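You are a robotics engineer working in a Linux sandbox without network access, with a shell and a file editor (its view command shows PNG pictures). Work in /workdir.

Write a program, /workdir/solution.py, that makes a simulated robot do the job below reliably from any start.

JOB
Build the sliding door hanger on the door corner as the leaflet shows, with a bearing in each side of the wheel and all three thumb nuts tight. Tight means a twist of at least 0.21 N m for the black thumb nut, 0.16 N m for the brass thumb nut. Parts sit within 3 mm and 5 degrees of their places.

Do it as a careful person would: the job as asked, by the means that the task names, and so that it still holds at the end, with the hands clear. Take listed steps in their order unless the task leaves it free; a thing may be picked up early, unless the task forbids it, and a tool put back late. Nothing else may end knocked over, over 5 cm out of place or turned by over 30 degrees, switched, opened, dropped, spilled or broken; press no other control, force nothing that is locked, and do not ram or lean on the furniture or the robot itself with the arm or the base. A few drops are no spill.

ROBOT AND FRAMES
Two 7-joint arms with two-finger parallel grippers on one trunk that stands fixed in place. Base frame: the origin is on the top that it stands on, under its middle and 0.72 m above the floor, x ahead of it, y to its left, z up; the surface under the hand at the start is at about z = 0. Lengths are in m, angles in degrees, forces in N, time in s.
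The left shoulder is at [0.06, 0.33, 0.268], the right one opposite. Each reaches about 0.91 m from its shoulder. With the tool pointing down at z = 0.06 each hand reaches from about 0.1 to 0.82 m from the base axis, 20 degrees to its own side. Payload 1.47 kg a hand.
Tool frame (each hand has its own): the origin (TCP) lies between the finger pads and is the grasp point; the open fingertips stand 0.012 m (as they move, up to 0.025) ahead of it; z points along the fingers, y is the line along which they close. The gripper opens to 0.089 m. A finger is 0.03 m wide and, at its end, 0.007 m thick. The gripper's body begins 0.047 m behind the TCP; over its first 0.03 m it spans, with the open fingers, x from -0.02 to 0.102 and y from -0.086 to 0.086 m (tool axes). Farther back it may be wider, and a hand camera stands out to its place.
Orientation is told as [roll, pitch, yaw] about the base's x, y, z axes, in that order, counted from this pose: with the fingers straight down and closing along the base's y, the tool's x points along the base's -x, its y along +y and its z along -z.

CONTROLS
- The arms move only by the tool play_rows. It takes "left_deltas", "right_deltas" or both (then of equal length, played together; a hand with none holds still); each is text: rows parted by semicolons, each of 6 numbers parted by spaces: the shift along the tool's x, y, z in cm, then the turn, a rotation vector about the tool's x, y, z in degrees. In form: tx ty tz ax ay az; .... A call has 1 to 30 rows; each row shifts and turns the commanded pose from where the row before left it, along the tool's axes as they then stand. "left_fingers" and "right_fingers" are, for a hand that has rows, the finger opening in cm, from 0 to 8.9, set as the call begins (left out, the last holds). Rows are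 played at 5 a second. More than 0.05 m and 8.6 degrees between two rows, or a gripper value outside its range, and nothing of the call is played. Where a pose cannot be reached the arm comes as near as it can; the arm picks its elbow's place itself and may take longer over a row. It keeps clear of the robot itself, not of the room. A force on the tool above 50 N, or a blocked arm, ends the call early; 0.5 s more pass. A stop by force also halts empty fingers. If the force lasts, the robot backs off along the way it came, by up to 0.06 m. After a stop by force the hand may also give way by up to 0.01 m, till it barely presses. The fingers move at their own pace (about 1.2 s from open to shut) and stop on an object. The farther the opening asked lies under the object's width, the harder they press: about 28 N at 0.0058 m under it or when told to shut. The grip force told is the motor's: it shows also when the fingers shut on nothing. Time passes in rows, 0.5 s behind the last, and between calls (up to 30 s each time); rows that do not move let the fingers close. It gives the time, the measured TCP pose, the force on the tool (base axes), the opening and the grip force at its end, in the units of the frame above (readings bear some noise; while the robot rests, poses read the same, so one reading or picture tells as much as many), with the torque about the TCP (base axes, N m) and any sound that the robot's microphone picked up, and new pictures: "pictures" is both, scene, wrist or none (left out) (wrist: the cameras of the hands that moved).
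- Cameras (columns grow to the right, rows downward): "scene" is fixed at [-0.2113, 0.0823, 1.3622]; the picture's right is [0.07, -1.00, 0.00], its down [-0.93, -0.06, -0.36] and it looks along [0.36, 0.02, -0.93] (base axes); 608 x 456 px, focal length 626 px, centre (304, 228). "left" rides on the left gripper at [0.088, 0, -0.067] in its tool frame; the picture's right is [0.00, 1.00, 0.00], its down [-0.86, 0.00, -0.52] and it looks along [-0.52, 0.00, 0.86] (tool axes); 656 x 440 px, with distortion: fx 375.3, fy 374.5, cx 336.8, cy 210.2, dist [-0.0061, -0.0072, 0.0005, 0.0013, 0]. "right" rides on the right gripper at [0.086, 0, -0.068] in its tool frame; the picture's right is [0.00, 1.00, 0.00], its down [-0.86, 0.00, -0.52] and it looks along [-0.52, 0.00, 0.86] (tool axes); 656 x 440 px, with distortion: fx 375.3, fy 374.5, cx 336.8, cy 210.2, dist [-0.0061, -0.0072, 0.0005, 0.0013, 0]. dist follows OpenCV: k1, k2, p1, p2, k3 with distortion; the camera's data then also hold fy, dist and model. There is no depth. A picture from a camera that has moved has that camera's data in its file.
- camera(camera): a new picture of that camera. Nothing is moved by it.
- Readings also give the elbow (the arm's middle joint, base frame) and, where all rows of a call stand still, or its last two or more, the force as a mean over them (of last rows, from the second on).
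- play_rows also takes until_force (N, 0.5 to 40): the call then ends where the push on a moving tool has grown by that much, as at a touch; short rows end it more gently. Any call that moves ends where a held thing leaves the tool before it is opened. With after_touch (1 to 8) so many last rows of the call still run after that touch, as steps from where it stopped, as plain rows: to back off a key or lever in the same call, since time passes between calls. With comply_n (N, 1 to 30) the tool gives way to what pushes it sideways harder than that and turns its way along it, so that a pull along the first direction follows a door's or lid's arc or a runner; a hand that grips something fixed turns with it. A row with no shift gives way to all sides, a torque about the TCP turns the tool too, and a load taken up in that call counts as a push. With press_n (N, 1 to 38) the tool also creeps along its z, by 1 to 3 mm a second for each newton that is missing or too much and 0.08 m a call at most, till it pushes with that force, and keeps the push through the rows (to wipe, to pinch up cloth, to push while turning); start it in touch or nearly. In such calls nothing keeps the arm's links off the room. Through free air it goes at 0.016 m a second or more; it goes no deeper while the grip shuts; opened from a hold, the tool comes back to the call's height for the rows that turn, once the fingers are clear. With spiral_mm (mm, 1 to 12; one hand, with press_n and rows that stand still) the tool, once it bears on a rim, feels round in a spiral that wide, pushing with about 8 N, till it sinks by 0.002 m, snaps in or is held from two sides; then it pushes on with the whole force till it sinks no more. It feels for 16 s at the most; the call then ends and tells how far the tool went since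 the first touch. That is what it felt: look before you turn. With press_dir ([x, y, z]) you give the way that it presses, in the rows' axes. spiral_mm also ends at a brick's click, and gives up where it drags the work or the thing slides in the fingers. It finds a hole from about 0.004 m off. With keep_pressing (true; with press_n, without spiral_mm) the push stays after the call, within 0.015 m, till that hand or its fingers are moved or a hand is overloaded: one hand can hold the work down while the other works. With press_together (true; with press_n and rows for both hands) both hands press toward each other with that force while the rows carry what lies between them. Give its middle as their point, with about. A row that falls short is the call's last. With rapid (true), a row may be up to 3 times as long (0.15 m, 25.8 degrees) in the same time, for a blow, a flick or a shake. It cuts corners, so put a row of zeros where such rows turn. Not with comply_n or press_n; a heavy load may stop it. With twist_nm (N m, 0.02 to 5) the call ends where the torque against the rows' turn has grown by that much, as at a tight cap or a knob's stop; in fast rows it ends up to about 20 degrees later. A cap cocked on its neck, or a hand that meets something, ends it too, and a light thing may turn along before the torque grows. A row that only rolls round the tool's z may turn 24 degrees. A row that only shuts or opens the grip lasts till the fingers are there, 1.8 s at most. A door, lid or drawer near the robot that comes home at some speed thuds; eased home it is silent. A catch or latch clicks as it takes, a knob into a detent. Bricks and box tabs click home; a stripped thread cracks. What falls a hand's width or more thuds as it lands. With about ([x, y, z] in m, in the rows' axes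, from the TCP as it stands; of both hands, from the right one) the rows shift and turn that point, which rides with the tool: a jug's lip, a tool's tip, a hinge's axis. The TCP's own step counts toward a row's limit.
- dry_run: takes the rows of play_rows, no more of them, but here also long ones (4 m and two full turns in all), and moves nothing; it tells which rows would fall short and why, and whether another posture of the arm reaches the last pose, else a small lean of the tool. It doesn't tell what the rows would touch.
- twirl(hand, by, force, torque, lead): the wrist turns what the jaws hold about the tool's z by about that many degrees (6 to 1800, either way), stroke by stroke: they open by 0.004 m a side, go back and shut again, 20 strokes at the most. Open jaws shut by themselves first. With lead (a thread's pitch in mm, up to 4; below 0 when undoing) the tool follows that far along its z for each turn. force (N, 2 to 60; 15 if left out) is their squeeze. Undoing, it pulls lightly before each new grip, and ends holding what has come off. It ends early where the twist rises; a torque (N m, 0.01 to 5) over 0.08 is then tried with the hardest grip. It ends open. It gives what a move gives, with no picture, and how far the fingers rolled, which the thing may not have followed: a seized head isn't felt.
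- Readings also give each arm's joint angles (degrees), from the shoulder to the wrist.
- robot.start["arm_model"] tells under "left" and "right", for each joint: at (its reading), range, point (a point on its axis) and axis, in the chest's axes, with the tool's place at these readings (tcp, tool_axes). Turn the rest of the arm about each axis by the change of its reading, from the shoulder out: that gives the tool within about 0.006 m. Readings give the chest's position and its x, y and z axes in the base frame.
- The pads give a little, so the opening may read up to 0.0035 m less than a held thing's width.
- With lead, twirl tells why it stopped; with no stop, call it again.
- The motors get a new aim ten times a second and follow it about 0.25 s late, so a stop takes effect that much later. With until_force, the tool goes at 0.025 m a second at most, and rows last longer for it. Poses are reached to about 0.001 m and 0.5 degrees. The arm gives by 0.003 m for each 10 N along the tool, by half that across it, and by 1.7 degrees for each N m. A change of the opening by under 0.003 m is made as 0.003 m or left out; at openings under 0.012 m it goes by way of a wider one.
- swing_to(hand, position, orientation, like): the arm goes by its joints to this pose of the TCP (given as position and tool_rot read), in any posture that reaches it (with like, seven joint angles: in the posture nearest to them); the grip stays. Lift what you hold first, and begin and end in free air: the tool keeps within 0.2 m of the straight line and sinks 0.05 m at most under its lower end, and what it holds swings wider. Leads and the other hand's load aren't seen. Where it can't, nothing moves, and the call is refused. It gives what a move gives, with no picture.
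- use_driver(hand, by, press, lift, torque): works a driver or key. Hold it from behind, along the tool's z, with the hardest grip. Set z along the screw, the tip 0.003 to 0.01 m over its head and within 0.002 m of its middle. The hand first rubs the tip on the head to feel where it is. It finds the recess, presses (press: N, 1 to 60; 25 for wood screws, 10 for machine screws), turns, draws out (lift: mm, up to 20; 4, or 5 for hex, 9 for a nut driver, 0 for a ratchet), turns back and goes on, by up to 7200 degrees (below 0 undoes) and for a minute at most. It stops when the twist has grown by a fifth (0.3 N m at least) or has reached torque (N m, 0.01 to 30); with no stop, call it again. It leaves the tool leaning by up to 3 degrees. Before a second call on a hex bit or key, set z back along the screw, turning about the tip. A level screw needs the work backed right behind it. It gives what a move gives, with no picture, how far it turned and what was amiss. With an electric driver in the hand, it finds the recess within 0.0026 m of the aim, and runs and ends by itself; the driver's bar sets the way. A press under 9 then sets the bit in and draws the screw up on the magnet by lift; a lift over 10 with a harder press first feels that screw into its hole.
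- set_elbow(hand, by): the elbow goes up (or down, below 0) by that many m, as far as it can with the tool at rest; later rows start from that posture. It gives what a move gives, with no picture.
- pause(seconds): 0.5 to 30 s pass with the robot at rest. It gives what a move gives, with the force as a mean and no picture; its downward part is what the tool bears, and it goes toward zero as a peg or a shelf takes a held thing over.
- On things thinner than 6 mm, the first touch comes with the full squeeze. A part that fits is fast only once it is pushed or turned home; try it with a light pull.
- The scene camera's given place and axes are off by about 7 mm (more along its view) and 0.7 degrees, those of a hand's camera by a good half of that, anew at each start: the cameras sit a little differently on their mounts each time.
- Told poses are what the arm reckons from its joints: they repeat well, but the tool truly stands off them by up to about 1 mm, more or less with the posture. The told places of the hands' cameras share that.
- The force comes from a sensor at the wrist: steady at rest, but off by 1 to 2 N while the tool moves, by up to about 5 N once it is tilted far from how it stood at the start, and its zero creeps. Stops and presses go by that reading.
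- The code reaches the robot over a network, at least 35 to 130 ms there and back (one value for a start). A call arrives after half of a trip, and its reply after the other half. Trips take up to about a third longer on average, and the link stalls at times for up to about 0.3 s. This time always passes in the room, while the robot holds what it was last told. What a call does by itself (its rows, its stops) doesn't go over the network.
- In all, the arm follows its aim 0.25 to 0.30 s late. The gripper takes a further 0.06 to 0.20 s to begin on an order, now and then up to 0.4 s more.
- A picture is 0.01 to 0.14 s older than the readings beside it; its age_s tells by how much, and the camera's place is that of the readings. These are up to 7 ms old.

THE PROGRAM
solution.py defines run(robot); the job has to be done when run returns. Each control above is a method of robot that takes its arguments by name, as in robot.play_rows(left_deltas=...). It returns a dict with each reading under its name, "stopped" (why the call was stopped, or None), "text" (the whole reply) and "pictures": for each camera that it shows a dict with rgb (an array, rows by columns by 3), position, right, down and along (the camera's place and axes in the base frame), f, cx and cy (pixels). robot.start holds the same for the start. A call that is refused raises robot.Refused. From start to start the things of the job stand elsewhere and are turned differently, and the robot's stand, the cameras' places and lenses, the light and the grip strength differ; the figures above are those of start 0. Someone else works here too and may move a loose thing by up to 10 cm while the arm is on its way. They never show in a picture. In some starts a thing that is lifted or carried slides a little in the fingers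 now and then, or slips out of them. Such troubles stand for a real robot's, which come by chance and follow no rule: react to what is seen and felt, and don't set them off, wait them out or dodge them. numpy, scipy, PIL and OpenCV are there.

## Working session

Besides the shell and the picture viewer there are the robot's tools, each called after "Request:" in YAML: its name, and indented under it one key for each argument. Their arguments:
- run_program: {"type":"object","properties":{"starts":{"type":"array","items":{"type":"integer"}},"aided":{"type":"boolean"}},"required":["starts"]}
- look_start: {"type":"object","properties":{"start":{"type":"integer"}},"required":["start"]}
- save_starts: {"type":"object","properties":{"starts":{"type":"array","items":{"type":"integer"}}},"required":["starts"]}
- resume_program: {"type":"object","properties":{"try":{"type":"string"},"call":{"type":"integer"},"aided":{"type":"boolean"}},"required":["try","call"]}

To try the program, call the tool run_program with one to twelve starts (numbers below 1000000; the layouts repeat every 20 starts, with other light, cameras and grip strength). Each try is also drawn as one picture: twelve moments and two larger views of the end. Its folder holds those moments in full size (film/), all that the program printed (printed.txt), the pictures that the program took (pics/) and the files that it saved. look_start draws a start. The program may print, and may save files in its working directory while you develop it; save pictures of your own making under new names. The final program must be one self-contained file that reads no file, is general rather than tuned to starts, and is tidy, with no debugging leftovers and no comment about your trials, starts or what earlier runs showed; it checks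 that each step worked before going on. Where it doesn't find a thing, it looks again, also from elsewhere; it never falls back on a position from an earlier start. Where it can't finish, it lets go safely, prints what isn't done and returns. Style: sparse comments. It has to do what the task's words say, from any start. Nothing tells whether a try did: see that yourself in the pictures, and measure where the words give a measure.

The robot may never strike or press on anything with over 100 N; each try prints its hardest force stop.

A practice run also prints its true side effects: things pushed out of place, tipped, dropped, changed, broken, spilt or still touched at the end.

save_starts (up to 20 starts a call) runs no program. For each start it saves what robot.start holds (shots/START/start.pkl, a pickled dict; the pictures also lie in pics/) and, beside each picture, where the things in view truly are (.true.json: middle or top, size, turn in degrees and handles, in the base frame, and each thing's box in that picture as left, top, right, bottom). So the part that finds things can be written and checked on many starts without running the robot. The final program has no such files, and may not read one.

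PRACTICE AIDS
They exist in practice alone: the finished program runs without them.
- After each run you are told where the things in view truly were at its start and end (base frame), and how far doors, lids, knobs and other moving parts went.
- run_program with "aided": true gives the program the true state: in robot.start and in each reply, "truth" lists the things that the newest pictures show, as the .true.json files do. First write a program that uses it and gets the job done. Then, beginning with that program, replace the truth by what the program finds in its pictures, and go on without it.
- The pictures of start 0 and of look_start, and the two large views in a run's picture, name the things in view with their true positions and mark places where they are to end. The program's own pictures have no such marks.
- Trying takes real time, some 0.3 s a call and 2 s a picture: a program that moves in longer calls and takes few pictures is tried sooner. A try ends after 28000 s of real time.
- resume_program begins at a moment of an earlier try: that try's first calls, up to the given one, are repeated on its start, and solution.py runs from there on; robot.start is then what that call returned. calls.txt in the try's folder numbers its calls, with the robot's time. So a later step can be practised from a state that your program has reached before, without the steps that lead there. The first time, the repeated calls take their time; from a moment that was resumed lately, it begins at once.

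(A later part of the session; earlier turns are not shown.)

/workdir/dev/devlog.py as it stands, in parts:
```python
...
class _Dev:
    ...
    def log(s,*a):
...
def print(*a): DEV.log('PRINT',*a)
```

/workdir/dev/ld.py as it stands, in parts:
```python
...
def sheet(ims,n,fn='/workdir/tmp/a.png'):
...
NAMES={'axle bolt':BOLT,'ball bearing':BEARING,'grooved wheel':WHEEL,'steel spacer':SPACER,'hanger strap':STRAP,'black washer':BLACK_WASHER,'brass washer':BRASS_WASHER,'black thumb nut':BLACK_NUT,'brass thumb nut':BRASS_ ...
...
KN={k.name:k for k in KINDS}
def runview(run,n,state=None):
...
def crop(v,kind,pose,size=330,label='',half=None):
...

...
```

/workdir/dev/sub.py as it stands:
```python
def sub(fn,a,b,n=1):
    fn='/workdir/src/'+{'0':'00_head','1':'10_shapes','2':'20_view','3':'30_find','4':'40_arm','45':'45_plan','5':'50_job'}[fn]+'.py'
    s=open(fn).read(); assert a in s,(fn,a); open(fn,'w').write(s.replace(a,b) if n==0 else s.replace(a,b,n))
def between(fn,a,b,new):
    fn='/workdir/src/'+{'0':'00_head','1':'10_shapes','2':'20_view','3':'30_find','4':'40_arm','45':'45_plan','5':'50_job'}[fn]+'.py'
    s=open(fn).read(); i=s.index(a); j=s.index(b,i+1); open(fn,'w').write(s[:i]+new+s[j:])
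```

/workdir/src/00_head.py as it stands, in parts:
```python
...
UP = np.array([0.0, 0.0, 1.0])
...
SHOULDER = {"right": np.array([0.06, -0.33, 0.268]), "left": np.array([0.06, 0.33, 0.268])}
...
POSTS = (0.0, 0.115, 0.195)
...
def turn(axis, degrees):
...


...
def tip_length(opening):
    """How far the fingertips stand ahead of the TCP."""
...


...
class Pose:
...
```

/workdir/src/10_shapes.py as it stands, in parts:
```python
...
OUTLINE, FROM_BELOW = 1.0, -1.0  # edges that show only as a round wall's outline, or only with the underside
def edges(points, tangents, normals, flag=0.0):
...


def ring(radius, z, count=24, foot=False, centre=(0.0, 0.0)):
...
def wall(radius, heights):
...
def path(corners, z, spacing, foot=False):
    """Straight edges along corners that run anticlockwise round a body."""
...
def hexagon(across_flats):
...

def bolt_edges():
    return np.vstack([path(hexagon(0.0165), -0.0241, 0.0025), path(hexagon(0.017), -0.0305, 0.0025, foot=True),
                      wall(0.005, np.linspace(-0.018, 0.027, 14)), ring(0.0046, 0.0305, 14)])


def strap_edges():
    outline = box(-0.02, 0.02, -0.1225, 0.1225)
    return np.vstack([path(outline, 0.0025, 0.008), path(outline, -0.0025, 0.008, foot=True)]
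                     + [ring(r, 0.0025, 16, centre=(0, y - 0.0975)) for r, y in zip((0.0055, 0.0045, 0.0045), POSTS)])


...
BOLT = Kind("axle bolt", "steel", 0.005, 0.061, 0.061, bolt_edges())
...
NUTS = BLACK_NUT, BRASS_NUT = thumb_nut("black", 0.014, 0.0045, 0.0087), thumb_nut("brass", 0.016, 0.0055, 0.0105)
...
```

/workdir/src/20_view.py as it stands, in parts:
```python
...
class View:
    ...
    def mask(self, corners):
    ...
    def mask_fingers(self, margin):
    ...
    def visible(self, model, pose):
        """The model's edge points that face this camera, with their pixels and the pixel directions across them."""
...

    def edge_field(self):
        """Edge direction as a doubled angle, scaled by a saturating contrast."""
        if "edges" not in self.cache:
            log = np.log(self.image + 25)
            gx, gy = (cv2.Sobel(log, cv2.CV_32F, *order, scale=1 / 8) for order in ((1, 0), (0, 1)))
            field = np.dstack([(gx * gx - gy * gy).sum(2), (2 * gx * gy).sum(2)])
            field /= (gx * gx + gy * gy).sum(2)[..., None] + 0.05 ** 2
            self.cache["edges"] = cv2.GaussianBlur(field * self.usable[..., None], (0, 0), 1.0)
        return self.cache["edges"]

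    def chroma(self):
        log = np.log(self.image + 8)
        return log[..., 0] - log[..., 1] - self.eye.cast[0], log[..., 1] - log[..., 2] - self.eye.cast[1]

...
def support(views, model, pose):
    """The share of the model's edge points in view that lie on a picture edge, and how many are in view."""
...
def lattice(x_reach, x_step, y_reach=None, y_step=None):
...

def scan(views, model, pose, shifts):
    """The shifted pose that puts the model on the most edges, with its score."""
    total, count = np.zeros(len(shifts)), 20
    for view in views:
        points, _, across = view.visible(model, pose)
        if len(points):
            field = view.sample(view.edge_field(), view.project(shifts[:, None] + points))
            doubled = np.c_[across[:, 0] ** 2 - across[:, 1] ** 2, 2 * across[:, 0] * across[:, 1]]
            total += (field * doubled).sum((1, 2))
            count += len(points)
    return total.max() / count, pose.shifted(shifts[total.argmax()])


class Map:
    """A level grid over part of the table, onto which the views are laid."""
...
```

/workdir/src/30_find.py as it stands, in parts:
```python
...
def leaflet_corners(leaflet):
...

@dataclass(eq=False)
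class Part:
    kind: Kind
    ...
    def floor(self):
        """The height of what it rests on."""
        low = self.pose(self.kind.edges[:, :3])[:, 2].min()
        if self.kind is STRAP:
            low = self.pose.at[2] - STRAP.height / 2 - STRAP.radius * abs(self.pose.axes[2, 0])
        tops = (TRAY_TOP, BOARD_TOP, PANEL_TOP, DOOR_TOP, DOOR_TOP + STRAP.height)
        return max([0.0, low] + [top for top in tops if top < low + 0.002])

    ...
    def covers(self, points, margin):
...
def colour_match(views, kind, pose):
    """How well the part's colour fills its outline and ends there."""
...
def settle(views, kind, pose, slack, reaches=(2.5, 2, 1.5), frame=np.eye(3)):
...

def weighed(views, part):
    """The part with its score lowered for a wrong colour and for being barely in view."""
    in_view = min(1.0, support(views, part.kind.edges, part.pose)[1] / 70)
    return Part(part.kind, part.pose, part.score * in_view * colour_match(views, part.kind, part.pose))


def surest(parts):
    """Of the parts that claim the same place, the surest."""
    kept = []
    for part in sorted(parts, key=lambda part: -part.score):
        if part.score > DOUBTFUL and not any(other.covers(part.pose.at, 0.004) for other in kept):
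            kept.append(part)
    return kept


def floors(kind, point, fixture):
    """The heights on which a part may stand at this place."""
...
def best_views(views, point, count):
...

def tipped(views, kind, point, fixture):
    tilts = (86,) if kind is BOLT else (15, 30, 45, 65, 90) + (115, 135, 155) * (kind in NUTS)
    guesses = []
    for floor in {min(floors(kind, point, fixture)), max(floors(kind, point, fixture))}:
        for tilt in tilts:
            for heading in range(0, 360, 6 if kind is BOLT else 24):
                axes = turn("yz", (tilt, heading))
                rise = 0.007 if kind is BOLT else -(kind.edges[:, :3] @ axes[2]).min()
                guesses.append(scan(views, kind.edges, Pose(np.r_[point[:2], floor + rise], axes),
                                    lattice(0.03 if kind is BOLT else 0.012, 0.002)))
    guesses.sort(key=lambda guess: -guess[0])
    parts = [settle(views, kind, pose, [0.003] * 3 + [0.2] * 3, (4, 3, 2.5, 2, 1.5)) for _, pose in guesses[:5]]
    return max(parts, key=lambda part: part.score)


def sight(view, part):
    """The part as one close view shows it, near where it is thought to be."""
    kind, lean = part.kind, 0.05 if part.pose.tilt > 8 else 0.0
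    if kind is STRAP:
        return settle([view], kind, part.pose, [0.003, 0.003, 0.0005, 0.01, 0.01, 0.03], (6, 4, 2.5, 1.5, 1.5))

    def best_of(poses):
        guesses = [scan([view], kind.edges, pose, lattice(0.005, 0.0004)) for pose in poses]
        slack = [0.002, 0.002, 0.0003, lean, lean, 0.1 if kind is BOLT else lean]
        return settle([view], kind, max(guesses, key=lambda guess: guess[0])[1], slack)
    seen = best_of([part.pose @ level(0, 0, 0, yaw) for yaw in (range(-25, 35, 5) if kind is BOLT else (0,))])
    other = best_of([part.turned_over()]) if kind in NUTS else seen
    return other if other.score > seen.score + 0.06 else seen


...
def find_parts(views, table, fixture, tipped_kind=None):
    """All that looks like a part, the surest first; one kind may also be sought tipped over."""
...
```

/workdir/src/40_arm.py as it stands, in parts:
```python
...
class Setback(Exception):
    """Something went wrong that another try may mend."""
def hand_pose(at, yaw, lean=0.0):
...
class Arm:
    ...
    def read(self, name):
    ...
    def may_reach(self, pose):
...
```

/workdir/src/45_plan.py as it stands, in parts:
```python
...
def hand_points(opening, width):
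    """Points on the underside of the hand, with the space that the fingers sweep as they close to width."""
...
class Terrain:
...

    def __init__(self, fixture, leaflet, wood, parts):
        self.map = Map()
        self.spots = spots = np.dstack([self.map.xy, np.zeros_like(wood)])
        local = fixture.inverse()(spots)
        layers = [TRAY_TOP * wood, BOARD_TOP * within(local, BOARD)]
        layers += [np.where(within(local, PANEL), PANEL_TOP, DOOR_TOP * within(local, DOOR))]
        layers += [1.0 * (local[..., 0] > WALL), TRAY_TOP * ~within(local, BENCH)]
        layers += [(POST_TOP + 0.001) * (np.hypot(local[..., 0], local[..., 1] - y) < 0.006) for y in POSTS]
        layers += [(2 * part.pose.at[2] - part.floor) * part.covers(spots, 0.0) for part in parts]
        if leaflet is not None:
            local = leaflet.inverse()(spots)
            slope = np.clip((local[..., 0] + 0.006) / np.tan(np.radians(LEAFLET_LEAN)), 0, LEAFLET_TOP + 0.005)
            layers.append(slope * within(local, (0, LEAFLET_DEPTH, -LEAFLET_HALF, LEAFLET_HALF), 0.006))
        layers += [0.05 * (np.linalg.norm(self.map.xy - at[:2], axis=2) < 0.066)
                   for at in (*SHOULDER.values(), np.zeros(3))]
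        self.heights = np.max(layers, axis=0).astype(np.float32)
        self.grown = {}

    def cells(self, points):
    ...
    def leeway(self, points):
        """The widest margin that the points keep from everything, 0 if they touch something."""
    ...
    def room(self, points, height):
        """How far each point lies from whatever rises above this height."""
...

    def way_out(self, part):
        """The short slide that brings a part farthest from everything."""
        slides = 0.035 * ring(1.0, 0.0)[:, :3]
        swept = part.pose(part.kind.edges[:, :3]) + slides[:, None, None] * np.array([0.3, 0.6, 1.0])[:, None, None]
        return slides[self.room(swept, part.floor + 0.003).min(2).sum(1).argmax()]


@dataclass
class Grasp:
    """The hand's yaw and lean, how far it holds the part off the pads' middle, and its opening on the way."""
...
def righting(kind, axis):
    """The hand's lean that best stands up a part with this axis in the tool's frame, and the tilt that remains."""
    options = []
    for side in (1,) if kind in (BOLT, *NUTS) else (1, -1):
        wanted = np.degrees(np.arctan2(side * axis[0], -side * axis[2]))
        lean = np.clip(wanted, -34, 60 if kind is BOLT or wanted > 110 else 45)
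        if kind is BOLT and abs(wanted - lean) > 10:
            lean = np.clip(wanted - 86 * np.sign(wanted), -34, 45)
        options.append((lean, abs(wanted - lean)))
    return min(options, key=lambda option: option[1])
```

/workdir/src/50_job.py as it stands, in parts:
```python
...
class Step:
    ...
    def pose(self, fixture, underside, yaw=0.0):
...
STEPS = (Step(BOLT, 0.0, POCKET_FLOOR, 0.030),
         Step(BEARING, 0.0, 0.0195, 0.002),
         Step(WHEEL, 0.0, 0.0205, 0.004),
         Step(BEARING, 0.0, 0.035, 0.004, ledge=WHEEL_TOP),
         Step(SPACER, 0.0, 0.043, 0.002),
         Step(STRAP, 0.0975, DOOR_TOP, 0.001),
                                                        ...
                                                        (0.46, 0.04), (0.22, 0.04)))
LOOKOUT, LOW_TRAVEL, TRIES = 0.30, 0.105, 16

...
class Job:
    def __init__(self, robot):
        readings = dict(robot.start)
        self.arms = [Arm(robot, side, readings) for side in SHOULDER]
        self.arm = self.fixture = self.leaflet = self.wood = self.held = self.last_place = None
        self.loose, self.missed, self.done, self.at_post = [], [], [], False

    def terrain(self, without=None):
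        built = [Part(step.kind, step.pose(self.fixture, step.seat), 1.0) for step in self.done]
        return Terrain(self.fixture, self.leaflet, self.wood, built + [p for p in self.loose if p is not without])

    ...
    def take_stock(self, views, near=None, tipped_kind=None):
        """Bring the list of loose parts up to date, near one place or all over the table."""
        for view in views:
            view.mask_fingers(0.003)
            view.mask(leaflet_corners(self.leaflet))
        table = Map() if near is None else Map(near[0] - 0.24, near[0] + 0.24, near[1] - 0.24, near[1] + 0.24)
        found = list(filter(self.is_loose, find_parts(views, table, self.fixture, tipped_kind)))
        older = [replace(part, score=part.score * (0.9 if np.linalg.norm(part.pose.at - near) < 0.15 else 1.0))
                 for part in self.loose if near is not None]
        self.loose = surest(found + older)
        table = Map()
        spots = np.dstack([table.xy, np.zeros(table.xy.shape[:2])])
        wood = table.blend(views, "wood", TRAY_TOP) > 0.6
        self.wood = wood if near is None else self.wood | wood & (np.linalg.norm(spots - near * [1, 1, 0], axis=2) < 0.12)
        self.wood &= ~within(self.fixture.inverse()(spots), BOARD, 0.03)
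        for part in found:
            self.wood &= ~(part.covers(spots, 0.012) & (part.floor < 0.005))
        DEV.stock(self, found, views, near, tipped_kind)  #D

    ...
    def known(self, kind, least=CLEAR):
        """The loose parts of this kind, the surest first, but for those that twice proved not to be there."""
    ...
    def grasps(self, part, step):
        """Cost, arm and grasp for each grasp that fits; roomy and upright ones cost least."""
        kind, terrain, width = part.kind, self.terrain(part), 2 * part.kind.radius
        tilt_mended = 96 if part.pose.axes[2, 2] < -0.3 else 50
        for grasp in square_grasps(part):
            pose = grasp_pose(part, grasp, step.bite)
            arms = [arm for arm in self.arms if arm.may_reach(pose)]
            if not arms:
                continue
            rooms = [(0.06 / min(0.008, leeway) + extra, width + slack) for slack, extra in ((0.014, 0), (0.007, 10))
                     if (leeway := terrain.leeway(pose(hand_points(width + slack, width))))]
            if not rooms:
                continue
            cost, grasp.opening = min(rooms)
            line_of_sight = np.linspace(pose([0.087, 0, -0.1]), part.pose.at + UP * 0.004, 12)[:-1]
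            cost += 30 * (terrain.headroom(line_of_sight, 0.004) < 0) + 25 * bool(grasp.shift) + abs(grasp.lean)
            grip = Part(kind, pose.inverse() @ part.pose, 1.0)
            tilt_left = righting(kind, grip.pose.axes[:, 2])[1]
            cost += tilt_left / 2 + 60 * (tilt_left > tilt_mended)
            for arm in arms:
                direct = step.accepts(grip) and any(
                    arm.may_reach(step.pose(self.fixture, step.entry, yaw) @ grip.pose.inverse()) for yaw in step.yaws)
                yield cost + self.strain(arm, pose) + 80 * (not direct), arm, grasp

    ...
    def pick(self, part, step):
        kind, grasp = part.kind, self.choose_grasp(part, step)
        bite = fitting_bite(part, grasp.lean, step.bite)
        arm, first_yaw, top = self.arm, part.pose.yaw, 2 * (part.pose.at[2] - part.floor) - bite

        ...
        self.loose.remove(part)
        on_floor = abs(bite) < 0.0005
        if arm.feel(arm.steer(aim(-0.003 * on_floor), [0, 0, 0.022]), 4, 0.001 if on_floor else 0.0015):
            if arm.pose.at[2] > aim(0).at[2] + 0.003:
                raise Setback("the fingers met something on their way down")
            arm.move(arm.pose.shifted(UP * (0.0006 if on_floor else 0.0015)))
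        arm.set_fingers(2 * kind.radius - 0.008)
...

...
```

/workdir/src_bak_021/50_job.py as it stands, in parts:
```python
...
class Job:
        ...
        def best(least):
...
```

```bash
cd /workdir && grep -v " dry " runs/030_start166/log.txt | awk '$1>=84 && $1<=300' | grep -v " cmd \|PRINT" | sed "s/, ('[a-z ]*\(nut\|washer\)'[^)]*)//g" | cut -c1-190
```

```text
88 154 stock [('bearing', [0.278, -0.302, 0.004], 0, 0.72), ('bearing', [0.413, -0.347, 0.004], 0, 0.72), ('strap', [0.164, -0.066, 0.02], 1, 0.7), ('spacer', [0.463, -0.379, 0.005], 0, 0.69
109 181 stock [('bearing', [0.278, -0.302, 0.004], 0, 0.78), ('bearing', [0.413, -0.347, 0.004], 0, 0.74), ('strap', [0.164, -0.067, 0.021], 1, 0.7), ('spacer', [0.463, -0.379, 0.005], 0, 0.
109 181 SETBACK axle bolt no hand could grip it where it lay
109 181 SETBACK axle bolt no hand could grip it where it lay
109 181 SETBACK axle bolt no hand could grip it where it lay
115 217 stock [('spacer', [0.464, -0.379, 0.005], 0, 0.83), ('bearing', [0.413, -0.347, 0.004], 0, 0.8), ('bearing', [0.279, -0.302, 0.004], 0, 0.78), ('wheel', [0.356, -0.282, 0.011], 0, 0.
136 245 stock [('bearing', [0.413, -0.347, 0.004], 0, 0.79), ('spacer', [0.463, -0.379, 0.005], 0, 0.79), ('bearing', [0.278, -0.302, 0.004], 0, 0.76), ('axle bolt', [0.397, -0.281, 0.007], 
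140 287 SETBACK axle bolt no hand could grip it where it lay
147 296 stock [('spacer', [0.463, -0.379, 0.005], 0, 0.79), ('bearing', [0.413, -0.347, 0.004], 0, 0.78), ('bearing', [0.278, -0.302, 0.004], 0, 0.76), ('wheel', [0.355, -0.282, 0.011], 0, 0
147 296 SETBACK axle bolt no hand could grip it where it lay
153 311 stock [('bearing', [0.278, -0.302, 0.004], 0, 0.73), ('bearing', [0.413, -0.347, 0.004], 0, 0.73), ('strap', [0.164, -0.067, 0.02], 1, 0.7), ('spacer', [0.463, -0.379, 0.005], 0, 0.6
174 339 stock [('bearing', [0.413, -0.347, 0.004], 0, 0.72), ('bearing', [0.278, -0.302, 0.005], 0, 0.72), ('axle bolt', [0.565, -0.034, 0.004], 89, 0.71), ('strap', [0.164, -0.067, 0.02], 1
174 339 SETBACK axle bolt no hand could grip it where it lay
175 339 grasp axle bolt [0.4239 -0.2739 0.0068] right 89.7 -30 0.0000 0.0240 cost 125.5 [0, 0]
177 373 confirm axle bolt v177 score 0.48 moved [0.1, -0.8, -0.1] tilt 85.7 err [ 0.  -1.7 -0.3] tilt 94 dyaw 27.3
179 375 confirm axle bolt v179 score 0.54 moved [-0.2, 0.4, -0.0] tilt 85.6 err [-0.1 -1.3 -0.3] tilt 94 dyaw 27.4
185 387 held axle bolt v185 score 0.41 moved [0.0, 0.0, 0.1] tilt 87.4 err [ 0.5 -1.8 -0.3] tilt 94 dyaw 22.9
195 416 grasp axle bolt [0.4604 -0.2997 0.0305] right 180 0 0.0000 0.0240 cost 7.5 [0, 0]
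197 420 confirm axle bolt v197 score 0.58 moved [-1.8, -1.1, -0.1] tilt 0.0 err [-0.4  0.2  0.4] tilt 0 dyaw -1.0
199 421 confirm axle bolt v199 score 0.58 moved [-0.2, -0.0, -0.1] tilt 0.0 err [-0.6  0.2  0.3] tilt 0 dyaw -0.1
204 433 held axle bolt v204 score 0.49 moved [-0.3, 0.0, -0.0] tilt 0.3 err [-0.9  0.6 -0.5] tilt 1 dyaw 1.0
206 437 held axle bolt v206 score 0.42 moved [0.7, 0.0, 0.0] tilt 0.1 err [-0.2 -0.  -0.2] tilt 0 dyaw 1.0
208 443 entry axle bolt 0 under -0.0016 off [0.0003 0.0000]
209 444 entry axle bolt 0 under -0.0020 off [0.0002 0.0000]
211 458 spiral axle bolt under -0.0072 off [0.0005 -0.0014]
211 458 lower axle bolt short -0.0022 off [0.0005 -0.0014]
214 461 seated axle bolt v214 score 0.66 moved [-0.7, -0.2, -2.0] tilt 0.0 err [-0.5 -0.  -2.5] tilt 0 dyaw 0.1
214 461 DONE 1 axle bolt real 756
215 461 grasp bearing [0.4126 -0.3467 0.0042] right 180 0 0.0000 0.0400 cost 7.5 [0, 0]
217 466 confirm bearing v217 score 0.82 moved [-0.1, 0.2, 0.1] tilt 0.0 err [0.5 0.5 0.3] tilt 0
219 467 confirm bearing v219 score 0.82 moved [0.0, -0.5, 0.1] tilt 0.0 err [0.5 0.  0.4] tilt 0
224 476 held bearing v224 score 0.90 moved [-0.2, 0.1, -0.0] tilt 0.1 err [0.5 0.2 0.5] tilt 0
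228 482 INJECT bearing [0.3503 -0.1239 0.1139] [0.0004 0.0010] -3 -4
228 482 SETBACK bearing let go for practice
235 500 seated bearing v235 score 0.25 moved [0.3, -0.0, -0.7] tilt 0.0 err [19.5 13.2  0.8] tilt 180
237 502 seated bearing v237 score 0.28 moved [0.1, -0.1, -0.5] tilt 0.0 err [19.3 13.1  1. ] tilt 180
239 506 seated bearing v239 score 0.20 moved [0.2, -0.1, -0.3] tilt 0.0 err [19.4 13.1  1.2] tilt 180
241 510 seated bearing v241 score 0.26 moved [0.2, -0.1, -0.5] tilt 0.0 err [19.5 13.   1. ] tilt 180
241 510 SETBACK bearing it is not seen at its place
247 517 stock [('strap', [0.164, -0.066, 0.02], 1, 0.74), ('bearing', [0.332, -0.138, 0.022], 0, 0.73), ('bearing', [0.279, -0.302, 0.004], 0, 0.7), ('wheel', [0.356, -0.282, 0.011], 0, 0.69
250 528 grasp bearing [0.2785 -0.3019 0.0045] left 110 0 0.0000 0.0400 cost 52.2 [0, 0]
253 540 confirm bearing v253 score 0.81 moved [-0.4, 0.3, 0.0] tilt 0.0 err [0.  0.4 0.5] tilt 0
255 541 confirm bearing v255 score 0.69 moved [-0.2, -0.0, 0.1] tilt 0.0 err [-0.1  0.4  0.6] tilt 0
260 550 held bearing v260 score 0.87 moved [-0.0, -0.0, -0.0] tilt 0.1 err [-0.2  0.6  0.5] tilt 0
262 554 held bearing v262 score 0.85 moved [0.1, -0.0, -0.0] tilt 0.0 err [-0.  0.  1.] tilt 0
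264 561 entry bearing 0 under -0.0075 off [0.0000 -0.0009]
266 566 lower bearing short 0.0066 off [0.0002 -0.0006]
267 568 lower bearing short 0.0058 off [0.0006 -0.0003]
268 568 held bearing v268 score 0.57 moved [0.8, -0.1, 0.0] tilt 0.1 err [ 1.2 -0.3  0.4] tilt 8
273 591 lower bearing short 0.0046 off [0.0019 -0.0004]
274 591 held bearing v274 score 0.75 moved [-0.7, 0.0, -0.5] tilt 8.9 err [-0.2 -0.2  0.7] tilt 11
279 614 lower bearing short 0.0063 off [0.0035 -0.0005]
280 614 held bearing v280 score 0.76 moved [0.0, 0.0, -0.0] tilt 4.2 err [-0.7  0.7  1.2] tilt 6
284 634 SETBACK bearing it sticks above its seat
291 647 grasp bearing [0.2198 0.1000 0.0040] left 120 0 0.0000 0.0400 cost 7.5 [0, 0]
293 651 confirm bearing v293 score 0.83 moved [-0.4, 0.2, 0.1] tilt 0.0 err [-0.6  0.1  0.1] tilt 0
295 652 confirm bearing v295 score 0.68 moved [0.1, -0.3, 0.2] tilt 0.0 err [-0.5 -0.1  0.3] tilt 0
300 661 held bearing v300 score 0.87 moved [-0.3, 0.0, -0.1] tilt 0.2 err [-0.8  0.   0.4] tilt 0
```

```bash
cd /workdir && grep -v " dry " runs/030_start167/log.txt | awk '$1>=100 && $1<=204' | grep -v " cmd \|PRINT\|seated" | python3 -c "
import sys,re
for l in sys.stdin:
    if ' stock ' in l: print(l.split('[')[0], re.findall(r\"\('axle bolt', (.*?)\)\",l))
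    else: print(l[:150].rstrip())"; cat > tmp/k.py <<'E'
# k.py run call : redo a take_stock offline and draw the parts of one kind
exec(open('/workdir/dev/ld.py').read())
run=sys.argv[1]; ns,near,tk,done=pickle.load(open('/workdir/runs/%s/k%04d.pkl'%(run,int(sys.argv[2])),'rb'))
kind=KN[sys.argv[3] if len(sys.argv)>3 else tk]
S=pickle.load(open('/workdir/runs/%s/state00.pkl'%run,'rb')); fx=Pose(*S['fixture']); L=Pose(*S['leaflet'])
vs=[runview(run,n) for n in ns]
for v in vs: v.mask_fingers(0.003); v.mask(leaflet_corners(L))
t0=time.time()
P=find_parts(vs,Map() if near is None else Map(near[0]-.24,near[0]+.24,near[1]-.24,near[1]+.24),fx,tk and KN[tk])
print('time',time.time()-t0,{(tuple(t['centre']),t['tilt']) for v in vs for t in v.truth if NAMES.get(t['name']) is kind})
ims=[]
for p in [p for p in P if p.kind is kind][:4]:
    print(p.pose.at*1e3,p.pose.axes[:,2],round(p.score,2))
    n=best_views(vs,p.pose.at,4); ims+=[crop(v,kind,p.pose,250,label='%d %.2f'%(v.n,p.score)) for v in (n*4)[:4]]
if ims: sheet(ims,4)
E
python tmp/k.py 030_start166 109
```

```text
107 183 SETBACK axle bolt it is not seen at its place
113 189 stock  []
134 217 stock  ['[0.616, 0.143, 0.005], 89, 0.72', '[0.611, 0.032, 0.004], 88, 0.57', '[0.428, 0.224, 0.064], 89, 0.48', '[0.609, -0.012, 0.004], 89, 0.45', '[0.378, 0.038, 0.023], 87, 0.45']
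134 217 SETBACK axle bolt no hand could grip it where it lay
134 217 SETBACK axle bolt no hand could grip it where it lay
137 253 grasp axle bolt [0.4278 0.2236 0.0635] left 187.5 -20 0.0000 0.0240 cost 124.0 [0, 0]
139 258 confirm axle bolt v139 score 0.17 moved [-3.0, 4.4, -0.0] tilt 89.9 err [ 47.8 192.   40.5] tilt 90 dyaw 28.5
139 258 SETBACK axle bolt it is not where it was seen
145 268 stock  []
166 296 stock  ['[0.623, 0.266, 0.009], 84, 0.65', '[0.618, 0.133, 0.004], 90, 0.61', '[0.625, 0.318, 0.006], 89, 0.6', '[0.62, 0.181, 0.003], 90, 0.6', '[0.378, 0.038, 0.024], 89, 0.54', '[0.278, 0.215, 0.018], 88, 0.4', '[0.216, 0.135, 0.007], 90, 0.38', '[0.267, 0.022, 0.013], 74, 0.37', '[0.289, 0.083, 0.042], 0, 0.37']
166 296 SETBACK axle bolt no hand could grip it where it lay
166 296 SETBACK axle bolt no hand could grip it where it lay
166 296 SETBACK axle bolt no hand could grip it where it lay
166 296 SETBACK axle bolt no hand could grip it where it lay
166 296 SETBACK axle bolt no hand could grip it where it lay
172 333 stock  ['[0.685, -0.262, 0.042], 0, 0.35']
184 352 stock  ['[0.377, 0.036, 0.024], 89, 0.73', '[0.479, -0.015, 0.008], 87, 0.48', '[0.631, -0.033, 0.008], 88, 0.42', '[0.422, 0.236, 0.065], 87, 0.35']
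184 352 SETBACK axle bolt no hand could grip it where it lay
184 352 SETBACK axle bolt no hand could grip it where it lay
190 388 stock  []
202 407 stock  ['[0.377, 0.036, 0.024], 90, 0.7', '[0.497, -0.036, 0.004], 86, 0.53', '[0.447, -0.035, 0.002], 79, 0.5', '[0.612, -0.011, 0.003], 89, 0.4']
202 407 SETBACK axle bolt no hand could grip it where it lay
202 407 SETBACK axle bolt no hand could grip it where it lay
202 407 SETBACK axle bolt no hand could grip it where it lay
time 48.42586541175842 {((0.397, -0.281, 0.007), 94)}
[565.1  -41.04   4.09] [0.04 1.   0.01] 0.66
[568.53  15.46   3.13] [0.02 1.   0.04] 0.55
[ 555.75 -189.24    8.05] [-0.    1.    0.09] 0.5
[ 398.8  -280.56    4.9 ] [ 0.11 -0.99 -0.06] 0.45
```

View /workdir/tmp/a.png

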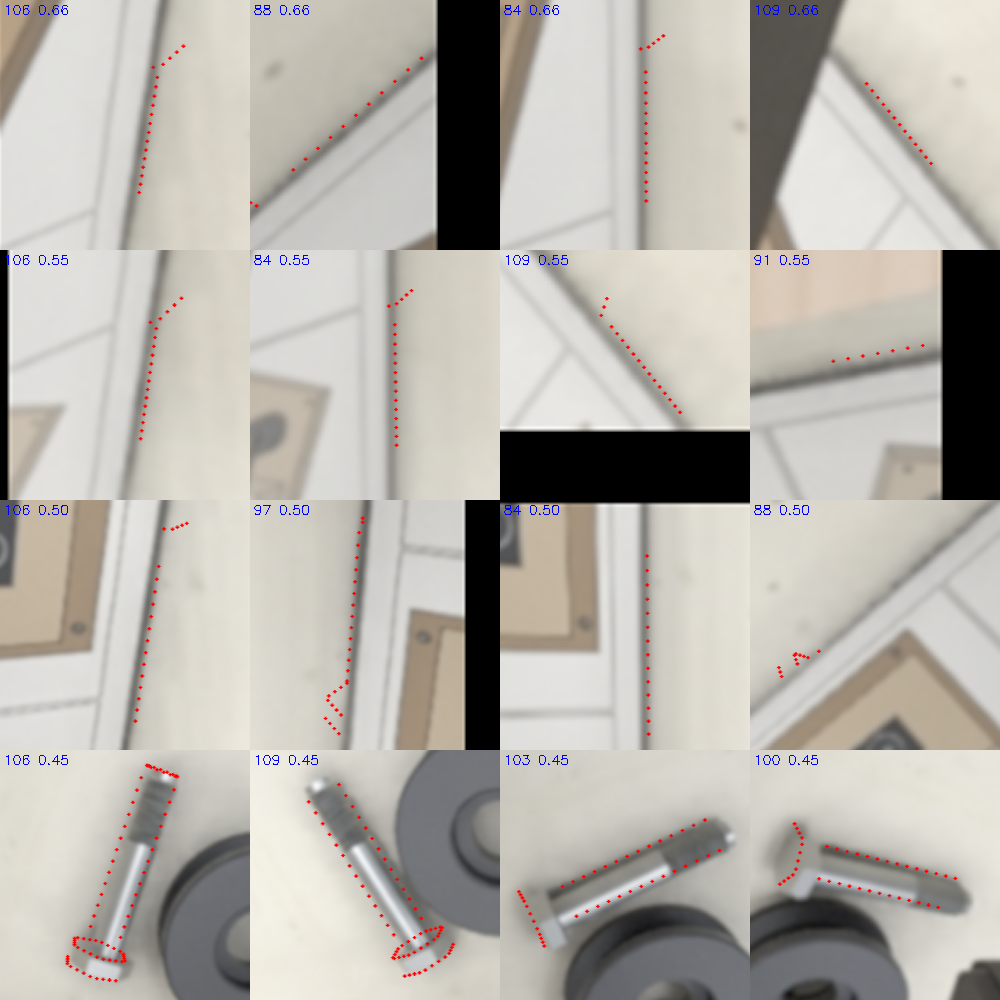

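```bash
cd /workdir && cat > dev/off.py <<'E'
# offline job for planning checks
import sys,glob,pickle,time
class _N:
    def __getattr__(s,k): return lambda *a,**kw:None
DEV=_N()
exec(open('/workdir/dev/ld.py').read())
exec(''.join(open(f).read() for f in sorted(glob.glob('/workdir/src/[45]*.py'))))
def offjob(run,n):
    S=pickle.load(open('/workdir/runs/%s/state%02d.pkl'%(run,n),'rb'))
    job=Job.__new__(Job); job.arms=[]; R={}
    for side in SHOULDER:
        a=Arm.__new__(Arm); a.side=side; a.sign=1 if side=='left' else -1; a.bias=np.zeros(3); a.readings=R; a.fell_short=False
        a.fixture=Pose(*S['arms'][side]['fixture']); R[side+'_position']=[0.35,0.3*a.sign,0.25]; R[side+'_tool_rot']=[0,0,180]; R[side+'_opening']=0.089
        job.arms.append(a)
    job.arm=job.arms[0]; job.fixture,job.leaflet=Pose(*S['fixture']),Pose(*S['leaflet'])
    shape=Map().xy.shape[:2]; job.wood=np.unpackbits(S['wood'])[:shape[0]*shape[1]].reshape(shape).astype(bool)
    job.loose=[Part(KN[n],Pose(*p),s) for n,p,s in S['loose']]; job.done=list(STEPS[:S['done']]); job.missed=[]; job.held=job.last_place=None
    return job
def restock(job,run,n):
    ns,near,tk,done=pickle.load(open('/workdir/runs/%s/k%04d.pkl'%(run,n),'rb'))
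    job.take_stock([runview(run,k) for k in ns],near,tk and KN[tk])
def showterrain(T,at,half=0.15,fn='/workdir/tmp/a.png'):
    i,j=T.cells(np.array(at)); h=int(half/0.002); im=T.heights[max(0,i-h):i+h,max(0,j-h):j+h][::-1,::-1]
    cv2.imwrite(fn,cv2.resize(cv2.applyColorMap((np.clip(im/0.08,0,1)**0.6*255).astype(np.uint8),cv2.COLORMAP_TURBO),None,fx=4,fy=4,interpolation=cv2.INTER_NEAREST))
E
cat > tmp/x.py <<'E'
exec(open('/workdir/dev/off.py').read())
job=offjob('030_start167',0); job.loose=[p for p in job.loose if p.kind is not BOLT]
restock(job,'030_start167',184)
p=job.known(BOLT)[0]; print(p.pose.at,p.floor,len(list(job.grasps(p,STEPS[0]))))
T=job.terrain(p); print(T.way_out(p),[(q.kind.name,q.pose.at,q.floor) for q in job.loose if q.kind is BOLT])
pose=hand_pose(np.r_[p.pose.at[:2],2*p.pose.at[2]-p.floor+tip_length(0)],180); print(T.leeway(pose(hand_points(0,0))),[a.may_reach(pose) for a in job.arms])
showterrain(T,p.pose.at,0.2)
E
python tmp/x.py
```

```text
[0.38 0.04 0.02] 0.014038034391149933 0
[0.04 0.   0.  ] [('axle bolt', array([0.38, 0.04, 0.02]), np.float64(0.014038034391149933)), ('axle bolt', array([ 0.48, -0.02,  0.01]), 0.0), ('axle bolt', array([ 0.63, -0.03,  0.01]), 0.0), ('axle bolt', array([0.42, 0.24, 0.06]), np.float64(0.05412782613733527))]
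0.002 [np.True_, np.True_]
```

```bash
cd /workdir && cat > tmp/e.py <<'E'
exec(open('/workdir/dev/sub.py').read())
sub('45','''< 0.006) for y in POSTS]''','''< 0.006) for y in POSTS[1:]]''')
between('45','''    def way_out(''','''@dataclass
class Grasp''','''    def way_out(self, part):
        """The short slide that leaves the most room round a part's middle."""
        slides, height = np.vstack([ring(reach, 0.0)[:, :3] for reach in (0.01, 0.02, 0.035, 0.05)]), part.floor + 0.003
        swept = part.pose(part.kind.edges[:, :3]) + np.stack([slides / 2, slides])[:, :, None]
        blocked = (self.room(swept, height) == 0).mean((0, 2))
        return slides[np.argmax(self.room(part.pose.at + slides, height) - 0.2 * blocked)]


''')
sub('45','''    def __init__(self, fixture, leaflet, wood, parts):''','''    def __init__(self, fixture, leaflet, wood, parts, bumps):''')
sub('45','''        if leaflet is not None:
            local''','''        layers += [bump[2] * (np.linalg.norm(self.map.xy - bump[:2], axis=2) < 0.003) for bump in bumps]
        if leaflet is not None:
            local''')
sub('5','''built + [p for p in self.loose if p is not without])''','''built + [p for p in self.loose if p is not without],
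                       self.bumps)''')
sub('5','''        self.loose, self.missed, self.done, self.at_post = [], [], [], False''','''        self.loose, self.missed, self.bumps, self.done, self.at_post = [], [], [], [], False''')
sub('5','''            self.wood &= ~(part.covers(spots, 0.012) & (part.floor < 0.005))''','''            self.wood &= ~(part.covers(spots, 0.012) & (part.floor < 0.005 and part.kind.colour in ("brass", "red")))''')
sub('5','''for slack, extra in ((0.014, 0), (0.007, 10))''','''for slack, extra in SLACKS''')
sub('5','''LOOKOUT, LOW_TRAVEL, TRIES =''','''SLACKS = ((0.014, 0), (0.007, 10), (0.004, 20))  # how much wider than a part the fingers come down, and at what cost
LOOKOUT, LOW_TRAVEL, TRIES =''')
sub('5','''        on_floor = abs(bite) < 0.0005
''','''        on_floor, free_torque = abs(bite) < 0.0005, arm.read("torque")
''')
sub('5','''                raise Setback("the fingers met something on their way down")
''','''                side = -np.sign((arm.read("torque") - free_torque) @ arm.pose.axes[:, 0])
                DEV.log("met", (arm.read("torque") - free_torque) @ arm.pose.axes, side)  #D
                self.bumps.append(arm.pose([0, side * (arm.opening / 2 + 0.007), tip_length(arm.opening)]))
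                raise Setback("the fingers met something on their way down")
''')
sub('3','''if top < low + 0.002])''','''if top < low + (0.002 if self.pose.tilt < 8 else 0.004)])''')
E
python tmp/e.py; sed -i 's/job.missed=\[\];/job.missed=[]; job.bumps=[];/' dev/off.py; grep " cmd " runs/030_start169/log.txt | awk '$1>=296 && $1<=377' | grep "press_n\|until_force" | cut -c1-170;  grep -v " cmd \| dry \|PRINT" runs/030_start169/log.txt | awk '$1>=296 && $1<=377' | sed "s/('\(bla\|bra\|spa\|bea\|whe\)[^)]*)[, ]*//g" | cut -c1-170
```

```text
296 535  cmd r play_rows {'right_deltas': 7, 'until_force': 4} [0.2135 -0.0630 0.0426] [-0.1, 0.1, -83.6] F [0.1, 0.4, -0.5] o 0.0540 0.1000 j [63, -8, -3, 162, -1, 26, -
361 664  cmd l play_rows {'left_deltas': 15, 'until_force': 3} [0.2581 -0.0353 0.0293] [0.1, 0.0, -15.0] F [-0.2, 0.1, -0.4] o 0.0000 22.8 j [27, 14, 33, 140, -17, 29, -1
362 668  cmd l play_rows {'left_deltas': 18, 'press_n': 7} [0.2504 -0.0679 0.0292] [0.2, -0.1, -15.1] F [1.2, 4.0, 8.5] o 0.0000 22.1 j [31, 19, 32, 134, -20, 31, -116]  
376 694  cmd l play_rows {'left_deltas': 7, 'until_force': 4} [0.2512 -0.0664 0.0335] [-0.3, -0.1, 89.1] F [-1.8, 0.4, 0.9] o 0.0468 0.2000 j [18, 21, 44, 134, -28, 34, -
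299 539 held strap v299 score 0.82 moved [0.0, 0.0, 0.1] tilt 0.1 err [ 0.4  1.3 -0. ] tilt 0 dyaw 0.5
303 545 INJECT strap [0.2788 -0.0382 0.1086] [-0.0716 0.0865] 14 10
303 545 SETBACK strap let go for practice
310 556 stock [('strap', [0.258, -0.034, 0.002], 0, 0.68), ('axle bolt', [0.036, -0.278, 0.043], 0, 0.38)]
310 556 SETBACK strap no hand could grip it where it lay
357 637 stock [('strap', [0.258, -0.035, 0.003], 2, 0.58)]
362 668 SETBACK strap no hand could grip it where it lay
369 678 stock [('strap', [0.25, -0.067, 0.002], 1, 0.7)]
370 678 grasp strap [0.2497 -0.0675 0.0021] left 89.0 0 0.0000 0.0470 cost 70.4 [0, 0]
372 689 confirm strap v372 score 0.87 moved [0.2, 0.4, 0.1] tilt 0.5 err [-0.2 -0.1 -0.8] tilt 0 dyaw 0.0
374 690 confirm strap v374 score 0.85 moved [-0.1, 0.3, 0.3] tilt 0.2 err [-0.3  0.2 -0.4] tilt 0 dyaw 0.0
376 694 SETBACK strap the fingers met something on their way down
```

```bash
cd /workdir && cat > tmp/e.py <<'E'
exec(open('/workdir/dev/sub.py').read())
between('2','''    def edge_field(self):''','''    def chroma(''','''    def edge_field(self, blur):
        """Edge direction as a doubled angle, scaled by a saturating contrast."""
        if blur not in self.cache:
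            log = np.log(self.image + 25)
            gx, gy = (cv2.Sobel(log, cv2.CV_32F, *order, scale=1 / 8) for order in ((1, 0), (0, 1)))
            field = np.dstack([(gx * gx - gy * gy).sum(2), (2 * gx * gy).sum(2)])
            field /= (gx * gx + gy * gy).sum(2)[..., None] + 0.05 ** 2
            self.cache[blur] = cv2.GaussianBlur(field * self.usable[..., None], (0, 0), blur)
        return self.cache[blur]

''')
sub('2','''def scan(views, model, pose, shifts):''','''def scan(views, model, pose, shifts, blur=1.0):''')
sub('2','''view.edge_field()''','''view.edge_field(blur)''')
between('1','''def bolt_edges():''','''def strap_edges''','''def bolt_edges():
    shoulder, foot = hexagon(0.0165), hexagon(0.017)
    from_below = np.vstack([path(shoulder, -0.0241, 0.005, foot=True), ring(0.0046, 0.0305, 10, foot=True)])
    from_below[:, 9] = FROM_BELOW
    return np.vstack([path(shoulder, -0.0241, 0.0025), path(foot, -0.0305, 0.0025, foot=True), from_below,
                      wall(0.005, np.linspace(-0.018, 0.027, 14)), ring(0.0046, 0.0305, 14)])


''')
between('3','''def tipped(''','''def sight(''','''def tipped(views, kind, point, fixture):
    """The part lying, leaning or on its edge: a coarse search over all attitudes, then a fine one round the best."""
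    tilts = (86,) if kind is BOLT else (15, 30, 45, 65, 90) + (115, 135, 155) * (kind in NUTS)
    step, reach = (10, 0.03) if kind is BOLT else (30, 0.012)
    guesses = []
    for floor in {min(floors(kind, point, fixture)), max(floors(kind, point, fixture))}:
        for axes in (turn("zyz", (30, tilt, heading)) for tilt in tilts for heading in range(0, 360, step)):
            pose = Pose(np.r_[point[:2], floor - (kind.edges[:, :3] @ axes[2]).min()], axes)
            guesses.append(scan(views[:3], kind.edges, pose, lattice(reach, 0.003), 2.5))
    parts = []
    for _, rough in sorted(guesses, key=lambda guess: -guess[0])[:5]:
        fine = [scan(views, kind.edges, Pose(rough.at, turn("z", share * step) @ rough.axes), lattice(0.004, 0.001))
                for share in (-0.4, -0.2, 0, 0.2, 0.4)]
        pose = max(fine, key=lambda guess: guess[0])[1]
        parts.append(settle(views, kind, pose, [0.003] * 3 + [0.2] * 3, (4, 3, 2.5, 2, 1.5)))
        if kind is BOLT:  # any two parallel lines would pass for the shank
            ends = support(views, BOLT.edges[BOLT.edges[:, 9] != OUTLINE], parts[-1].pose)[0]
            parts[-1].score = np.sqrt(parts[-1].score * ends)
    return max(parts, key=lambda part: part.score)


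''')
between('3','''def weighed(''','''def surest(''','''def weighed(views, part):
    """The part with its score lowered for a wrong colour and for being barely or only partly in view."""
    model, pose = part.kind.edges, part.pose
    counts = np.array([(support([view], model, pose)[1], len(view.visible(model, pose)[0])) for view in views])
    in_view = min(1.0, counts[:, 0].sum() / 70) * min(1.0, (counts[:, 0] / (0.8 * counts[:, 1] + 1)).max()) ** 2
    return Part(part.kind, pose, part.score * in_view * colour_match(views, part.kind, pose))


''')
E
python tmp/e.py; for a in "030_start166 109" "030_start166 136" "030_start167 134" "030_start167 166" "030_start167 202"; do python tmp/k.py $a; done
```

```text
time 22.165648460388184 {((0.397, -0.281, 0.007), 94)}
[ 398.95 -280.45    7.19] [ 0.07 -0.99 -0.1 ] 0.41
[ 205.25 -100.72    9.6 ] [-0.41  0.91 -0.01] 0.39
time 19.09202790260315 {((0.397, -0.281, 0.007), 94)}
[ 397.38 -280.91    7.3 ] [ 0.13 -0.99 -0.09] 0.46
[ 190.23 -151.53    8.03] [-0.9  -0.43 -0.1 ] 0.37
[ 392.99 -226.81    9.2 ] [-0.06  1.    0.01] 0.34
time 21.824589252471924 {((0.377, 0.036, 0.023), 90)}
[373.86 212.45  66.63] [-0.97 -0.25  0.01] 0.4
[377.51  39.88  26.33] [-0.92  0.39  0.11] 0.34
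time 25.818983793258667 {((0.377, 0.036, 0.023), 90)}
[380.55  37.87  23.72] [-0.94  0.33 -0.04] 0.4
[363.62 475.25  24.38] [-0.29  0.95  0.15] 0.4
[267.62  24.19  11.51] [0.71 0.68 0.17] 0.39
[287.98  96.06  20.19] [-0.25  0.97  0.03] 0.38
time 12.255982398986816 {((0.377, 0.036, 0.023), 90)}
[ 668.51 -284.26   11.77] [-0.94 -0.35  0.07] 0.43
[379.49  39.15  28.27] [-0.9   0.43  0.07] 0.4
[382.37 119.23  65.31] [-0.66 -0.75  0.04] 0.34
```

```bash
cd /workdir && cat > tmp/x.py <<'E'
exec(open('/workdir/dev/off.py').read())
ims=[]
for run,k in (('030_start166',136),('030_start167',202),('030_start167',134)):
    ns=pickle.load(open('/workdir/runs/%s/k%04d.pkl'%(run,k),'rb'))[0]; vs=[runview(run,n) for n in ns]
    t=[t for v in vs for t in v.truth if t['name']=='axle bolt'][0]; at=np.array(t['centre']); near=best_views(vs,at,5)
    p=tipped(near,BOLT,at,vs[0].fixture); print(t,p.pose.at*1e3,p.pose.axes[:,2],p.score,support(near,BOLT.edges,p.pose),colour_match(near,BOLT,p.pose),weighed(near,p).score)
    ims+=[crop(v,BOLT,p.pose,260,label='%d'%v.n) for v in near]
sheet(ims,5)
E
python tmp/x.py
```

```text
{'name': 'axle bolt', 'centre': [0.397, -0.281, 0.007], 'size': [0.017, 0.02, 0.061], 'yaw': -170.0, 'tilt': 94, 'foot_top_z': [-0.008, 0.022]} [ 397.38 -280.93    7.25] [ 0.13 -0.99 -0.09] 0.5874752611455205 (np.float64(0.6083966958518867), 309) 0.9142397942783671 0.5370932618933106
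{'name': 'axle bolt', 'centre': [0.377, 0.036, 0.023], 'size': [0.017, 0.02, 0.061], 'yaw': -111.0, 'tilt': 90, 'foot_top_z': [0.012, 0.033]} [379.72  39.1   28.21] [-0.9   0.43  0.06] 0.3869721776735581 (np.float64(0.37772198184863703), 178) 1.0 0.3869721776735581
{'name': 'axle bolt', 'centre': [0.377, 0.036, 0.023], 'size': [0.017, 0.02, 0.061], 'yaw': -111.0, 'tilt': 90, 'foot_top_z': [0.012, 0.033]} [380.87  40.31  28.02] [-0.94  0.33  0.03] 0.2725143500337273 (np.float64(0.3092505536700218), 316) 1.0 0.2725143500337273
```

View /workdir/tmp/a.png

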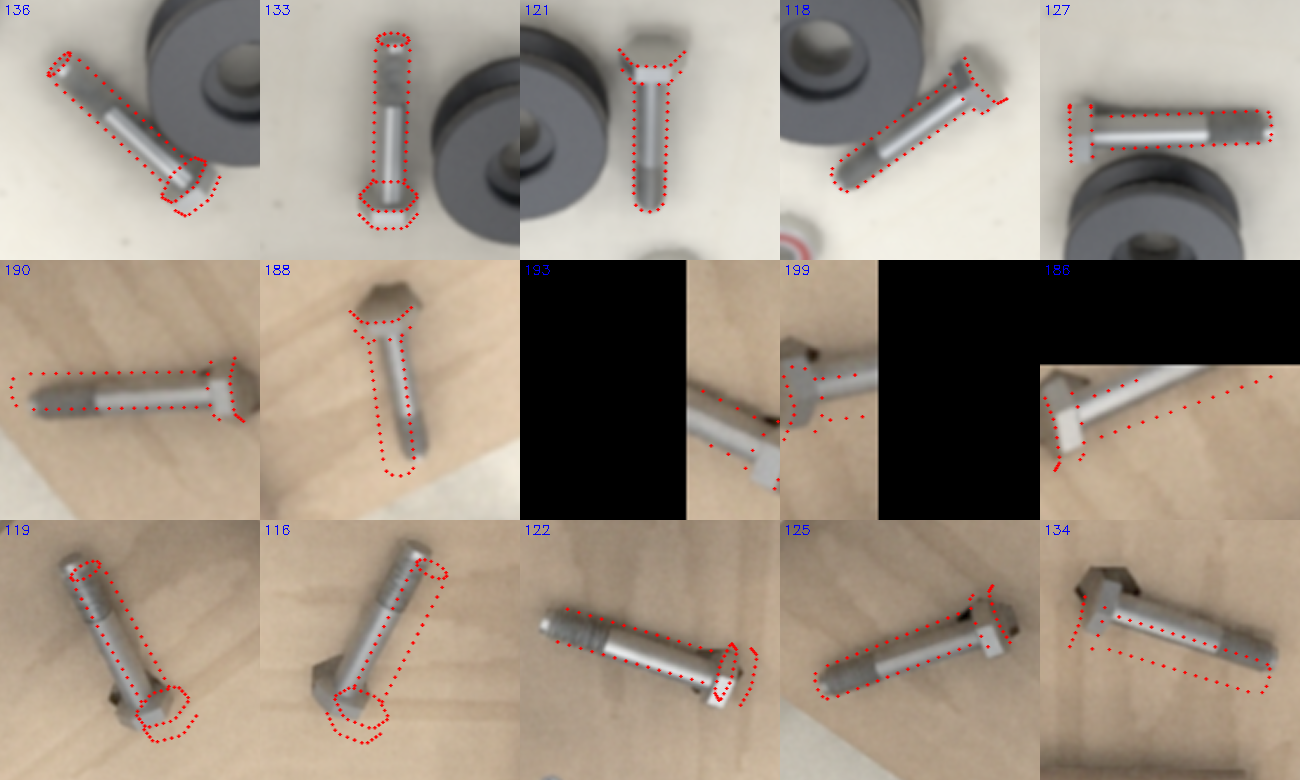

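```bash
cd /workdir && cat > tmp/e.py <<'E'
exec(open('/workdir/dev/sub.py').read())
sub('3','''    tilts = (86,) if''','''    tilts = (94,) if''')
sub('3','''    parts = []
    for _, rough in sorted(guesses, key=lambda guess: -guess[0])[:5]:
        fine = [scan(views, kind.edges, Pose(rough.at, turn("z", share * step) @ rough.axes), lattice(0.004, 0.001))
''','''    parts, nearby = [], np.vstack([lattice(0.004, 0.001) + UP * rise for rise in (-0.002, 0, 0.002)])
    for _, rough in sorted(guesses, key=lambda guess: -guess[0])[:5]:
        fine = [scan(views, kind.edges, Pose(rough.at, turn("z", share * step) @ rough.axes), nearby)
''')
sub('45','''wanted - 86 * np.sign(wanted)''','''wanted - 92 * np.sign(wanted)''')
E
python tmp/e.py; for a in "030_start166 109" "030_start166 136" "030_start167 134" "030_start167 166" "030_start167 202"; do python tmp/k.py $a; done;  python tmp/look.py 029_start168 668 695 "black thumb nut" "[0.453,0.217,0.014]" | head -4 | tail -1; python tmp/look.py 027_start162 367 393 "black thumb nut" "[0.431,0.517,0.012]" | head -4 | tail -1
```

```text
time 23.536693334579468 {((0.397, -0.281, 0.007), 94)}
[ 397.4  -280.81    7.01] [ 0.12 -0.99 -0.08] 0.48
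[171.47 -15.73  17.28] [-0.1  1.  -0. ] 0.35
[ 205.33 -100.75    9.59] [-0.41  0.91 -0.01] 0.34
time 20.036439657211304 {((0.397, -0.281, 0.007), 94)}
[ 397.4  -280.91    7.26] [ 0.13 -0.99 -0.09] 0.46
[ 189.08 -146.24    4.79] [-0.92 -0.33 -0.2 ] 0.4
[ 388.72 -222.62    7.26] [-0.18  0.98 -0.06] 0.34
time 23.125335454940796 {((0.377, 0.036, 0.023), 90)}
[377.08  36.61  22.48] [-0.94  0.34  0.01] 0.47
[373.78 212.73  66.24] [-0.97 -0.25  0.  ] 0.42
time 25.97996711730957 {((0.377, 0.036, 0.023), 90)}
[380.4   37.68  23.42] [-0.95  0.31 -0.07] 0.43
[288.87  83.27  42.36] [0. 0. 1.] 0.37
[269.27 214.2    6.98] [ 0.11 -0.99 -0.1 ] 0.36
time 11.699239492416382 {((0.377, 0.036, 0.023), 90)}
[377.88  35.48  23.27] [-0.93  0.36 -0.04] 0.62
[495.77 -33.27   0.73] [ 1.    0.01 -0.03] 0.44
[420.44 108.13  49.8 ] [-1.   -0.03  0.03] 0.42
tipped [452.77 217.2   12.24] [-0.63  0.78  0.01] 0.55 0.54 [np.float64(0.96), np.float64(0.01)] 0.5682382583618164
tipped [430.5  517.66  12.08] [ 0.7  -0.03  0.71] 0.77 0.71 [np.float64(0.98), np.float64(0.04)] 0.49437975883483887
```

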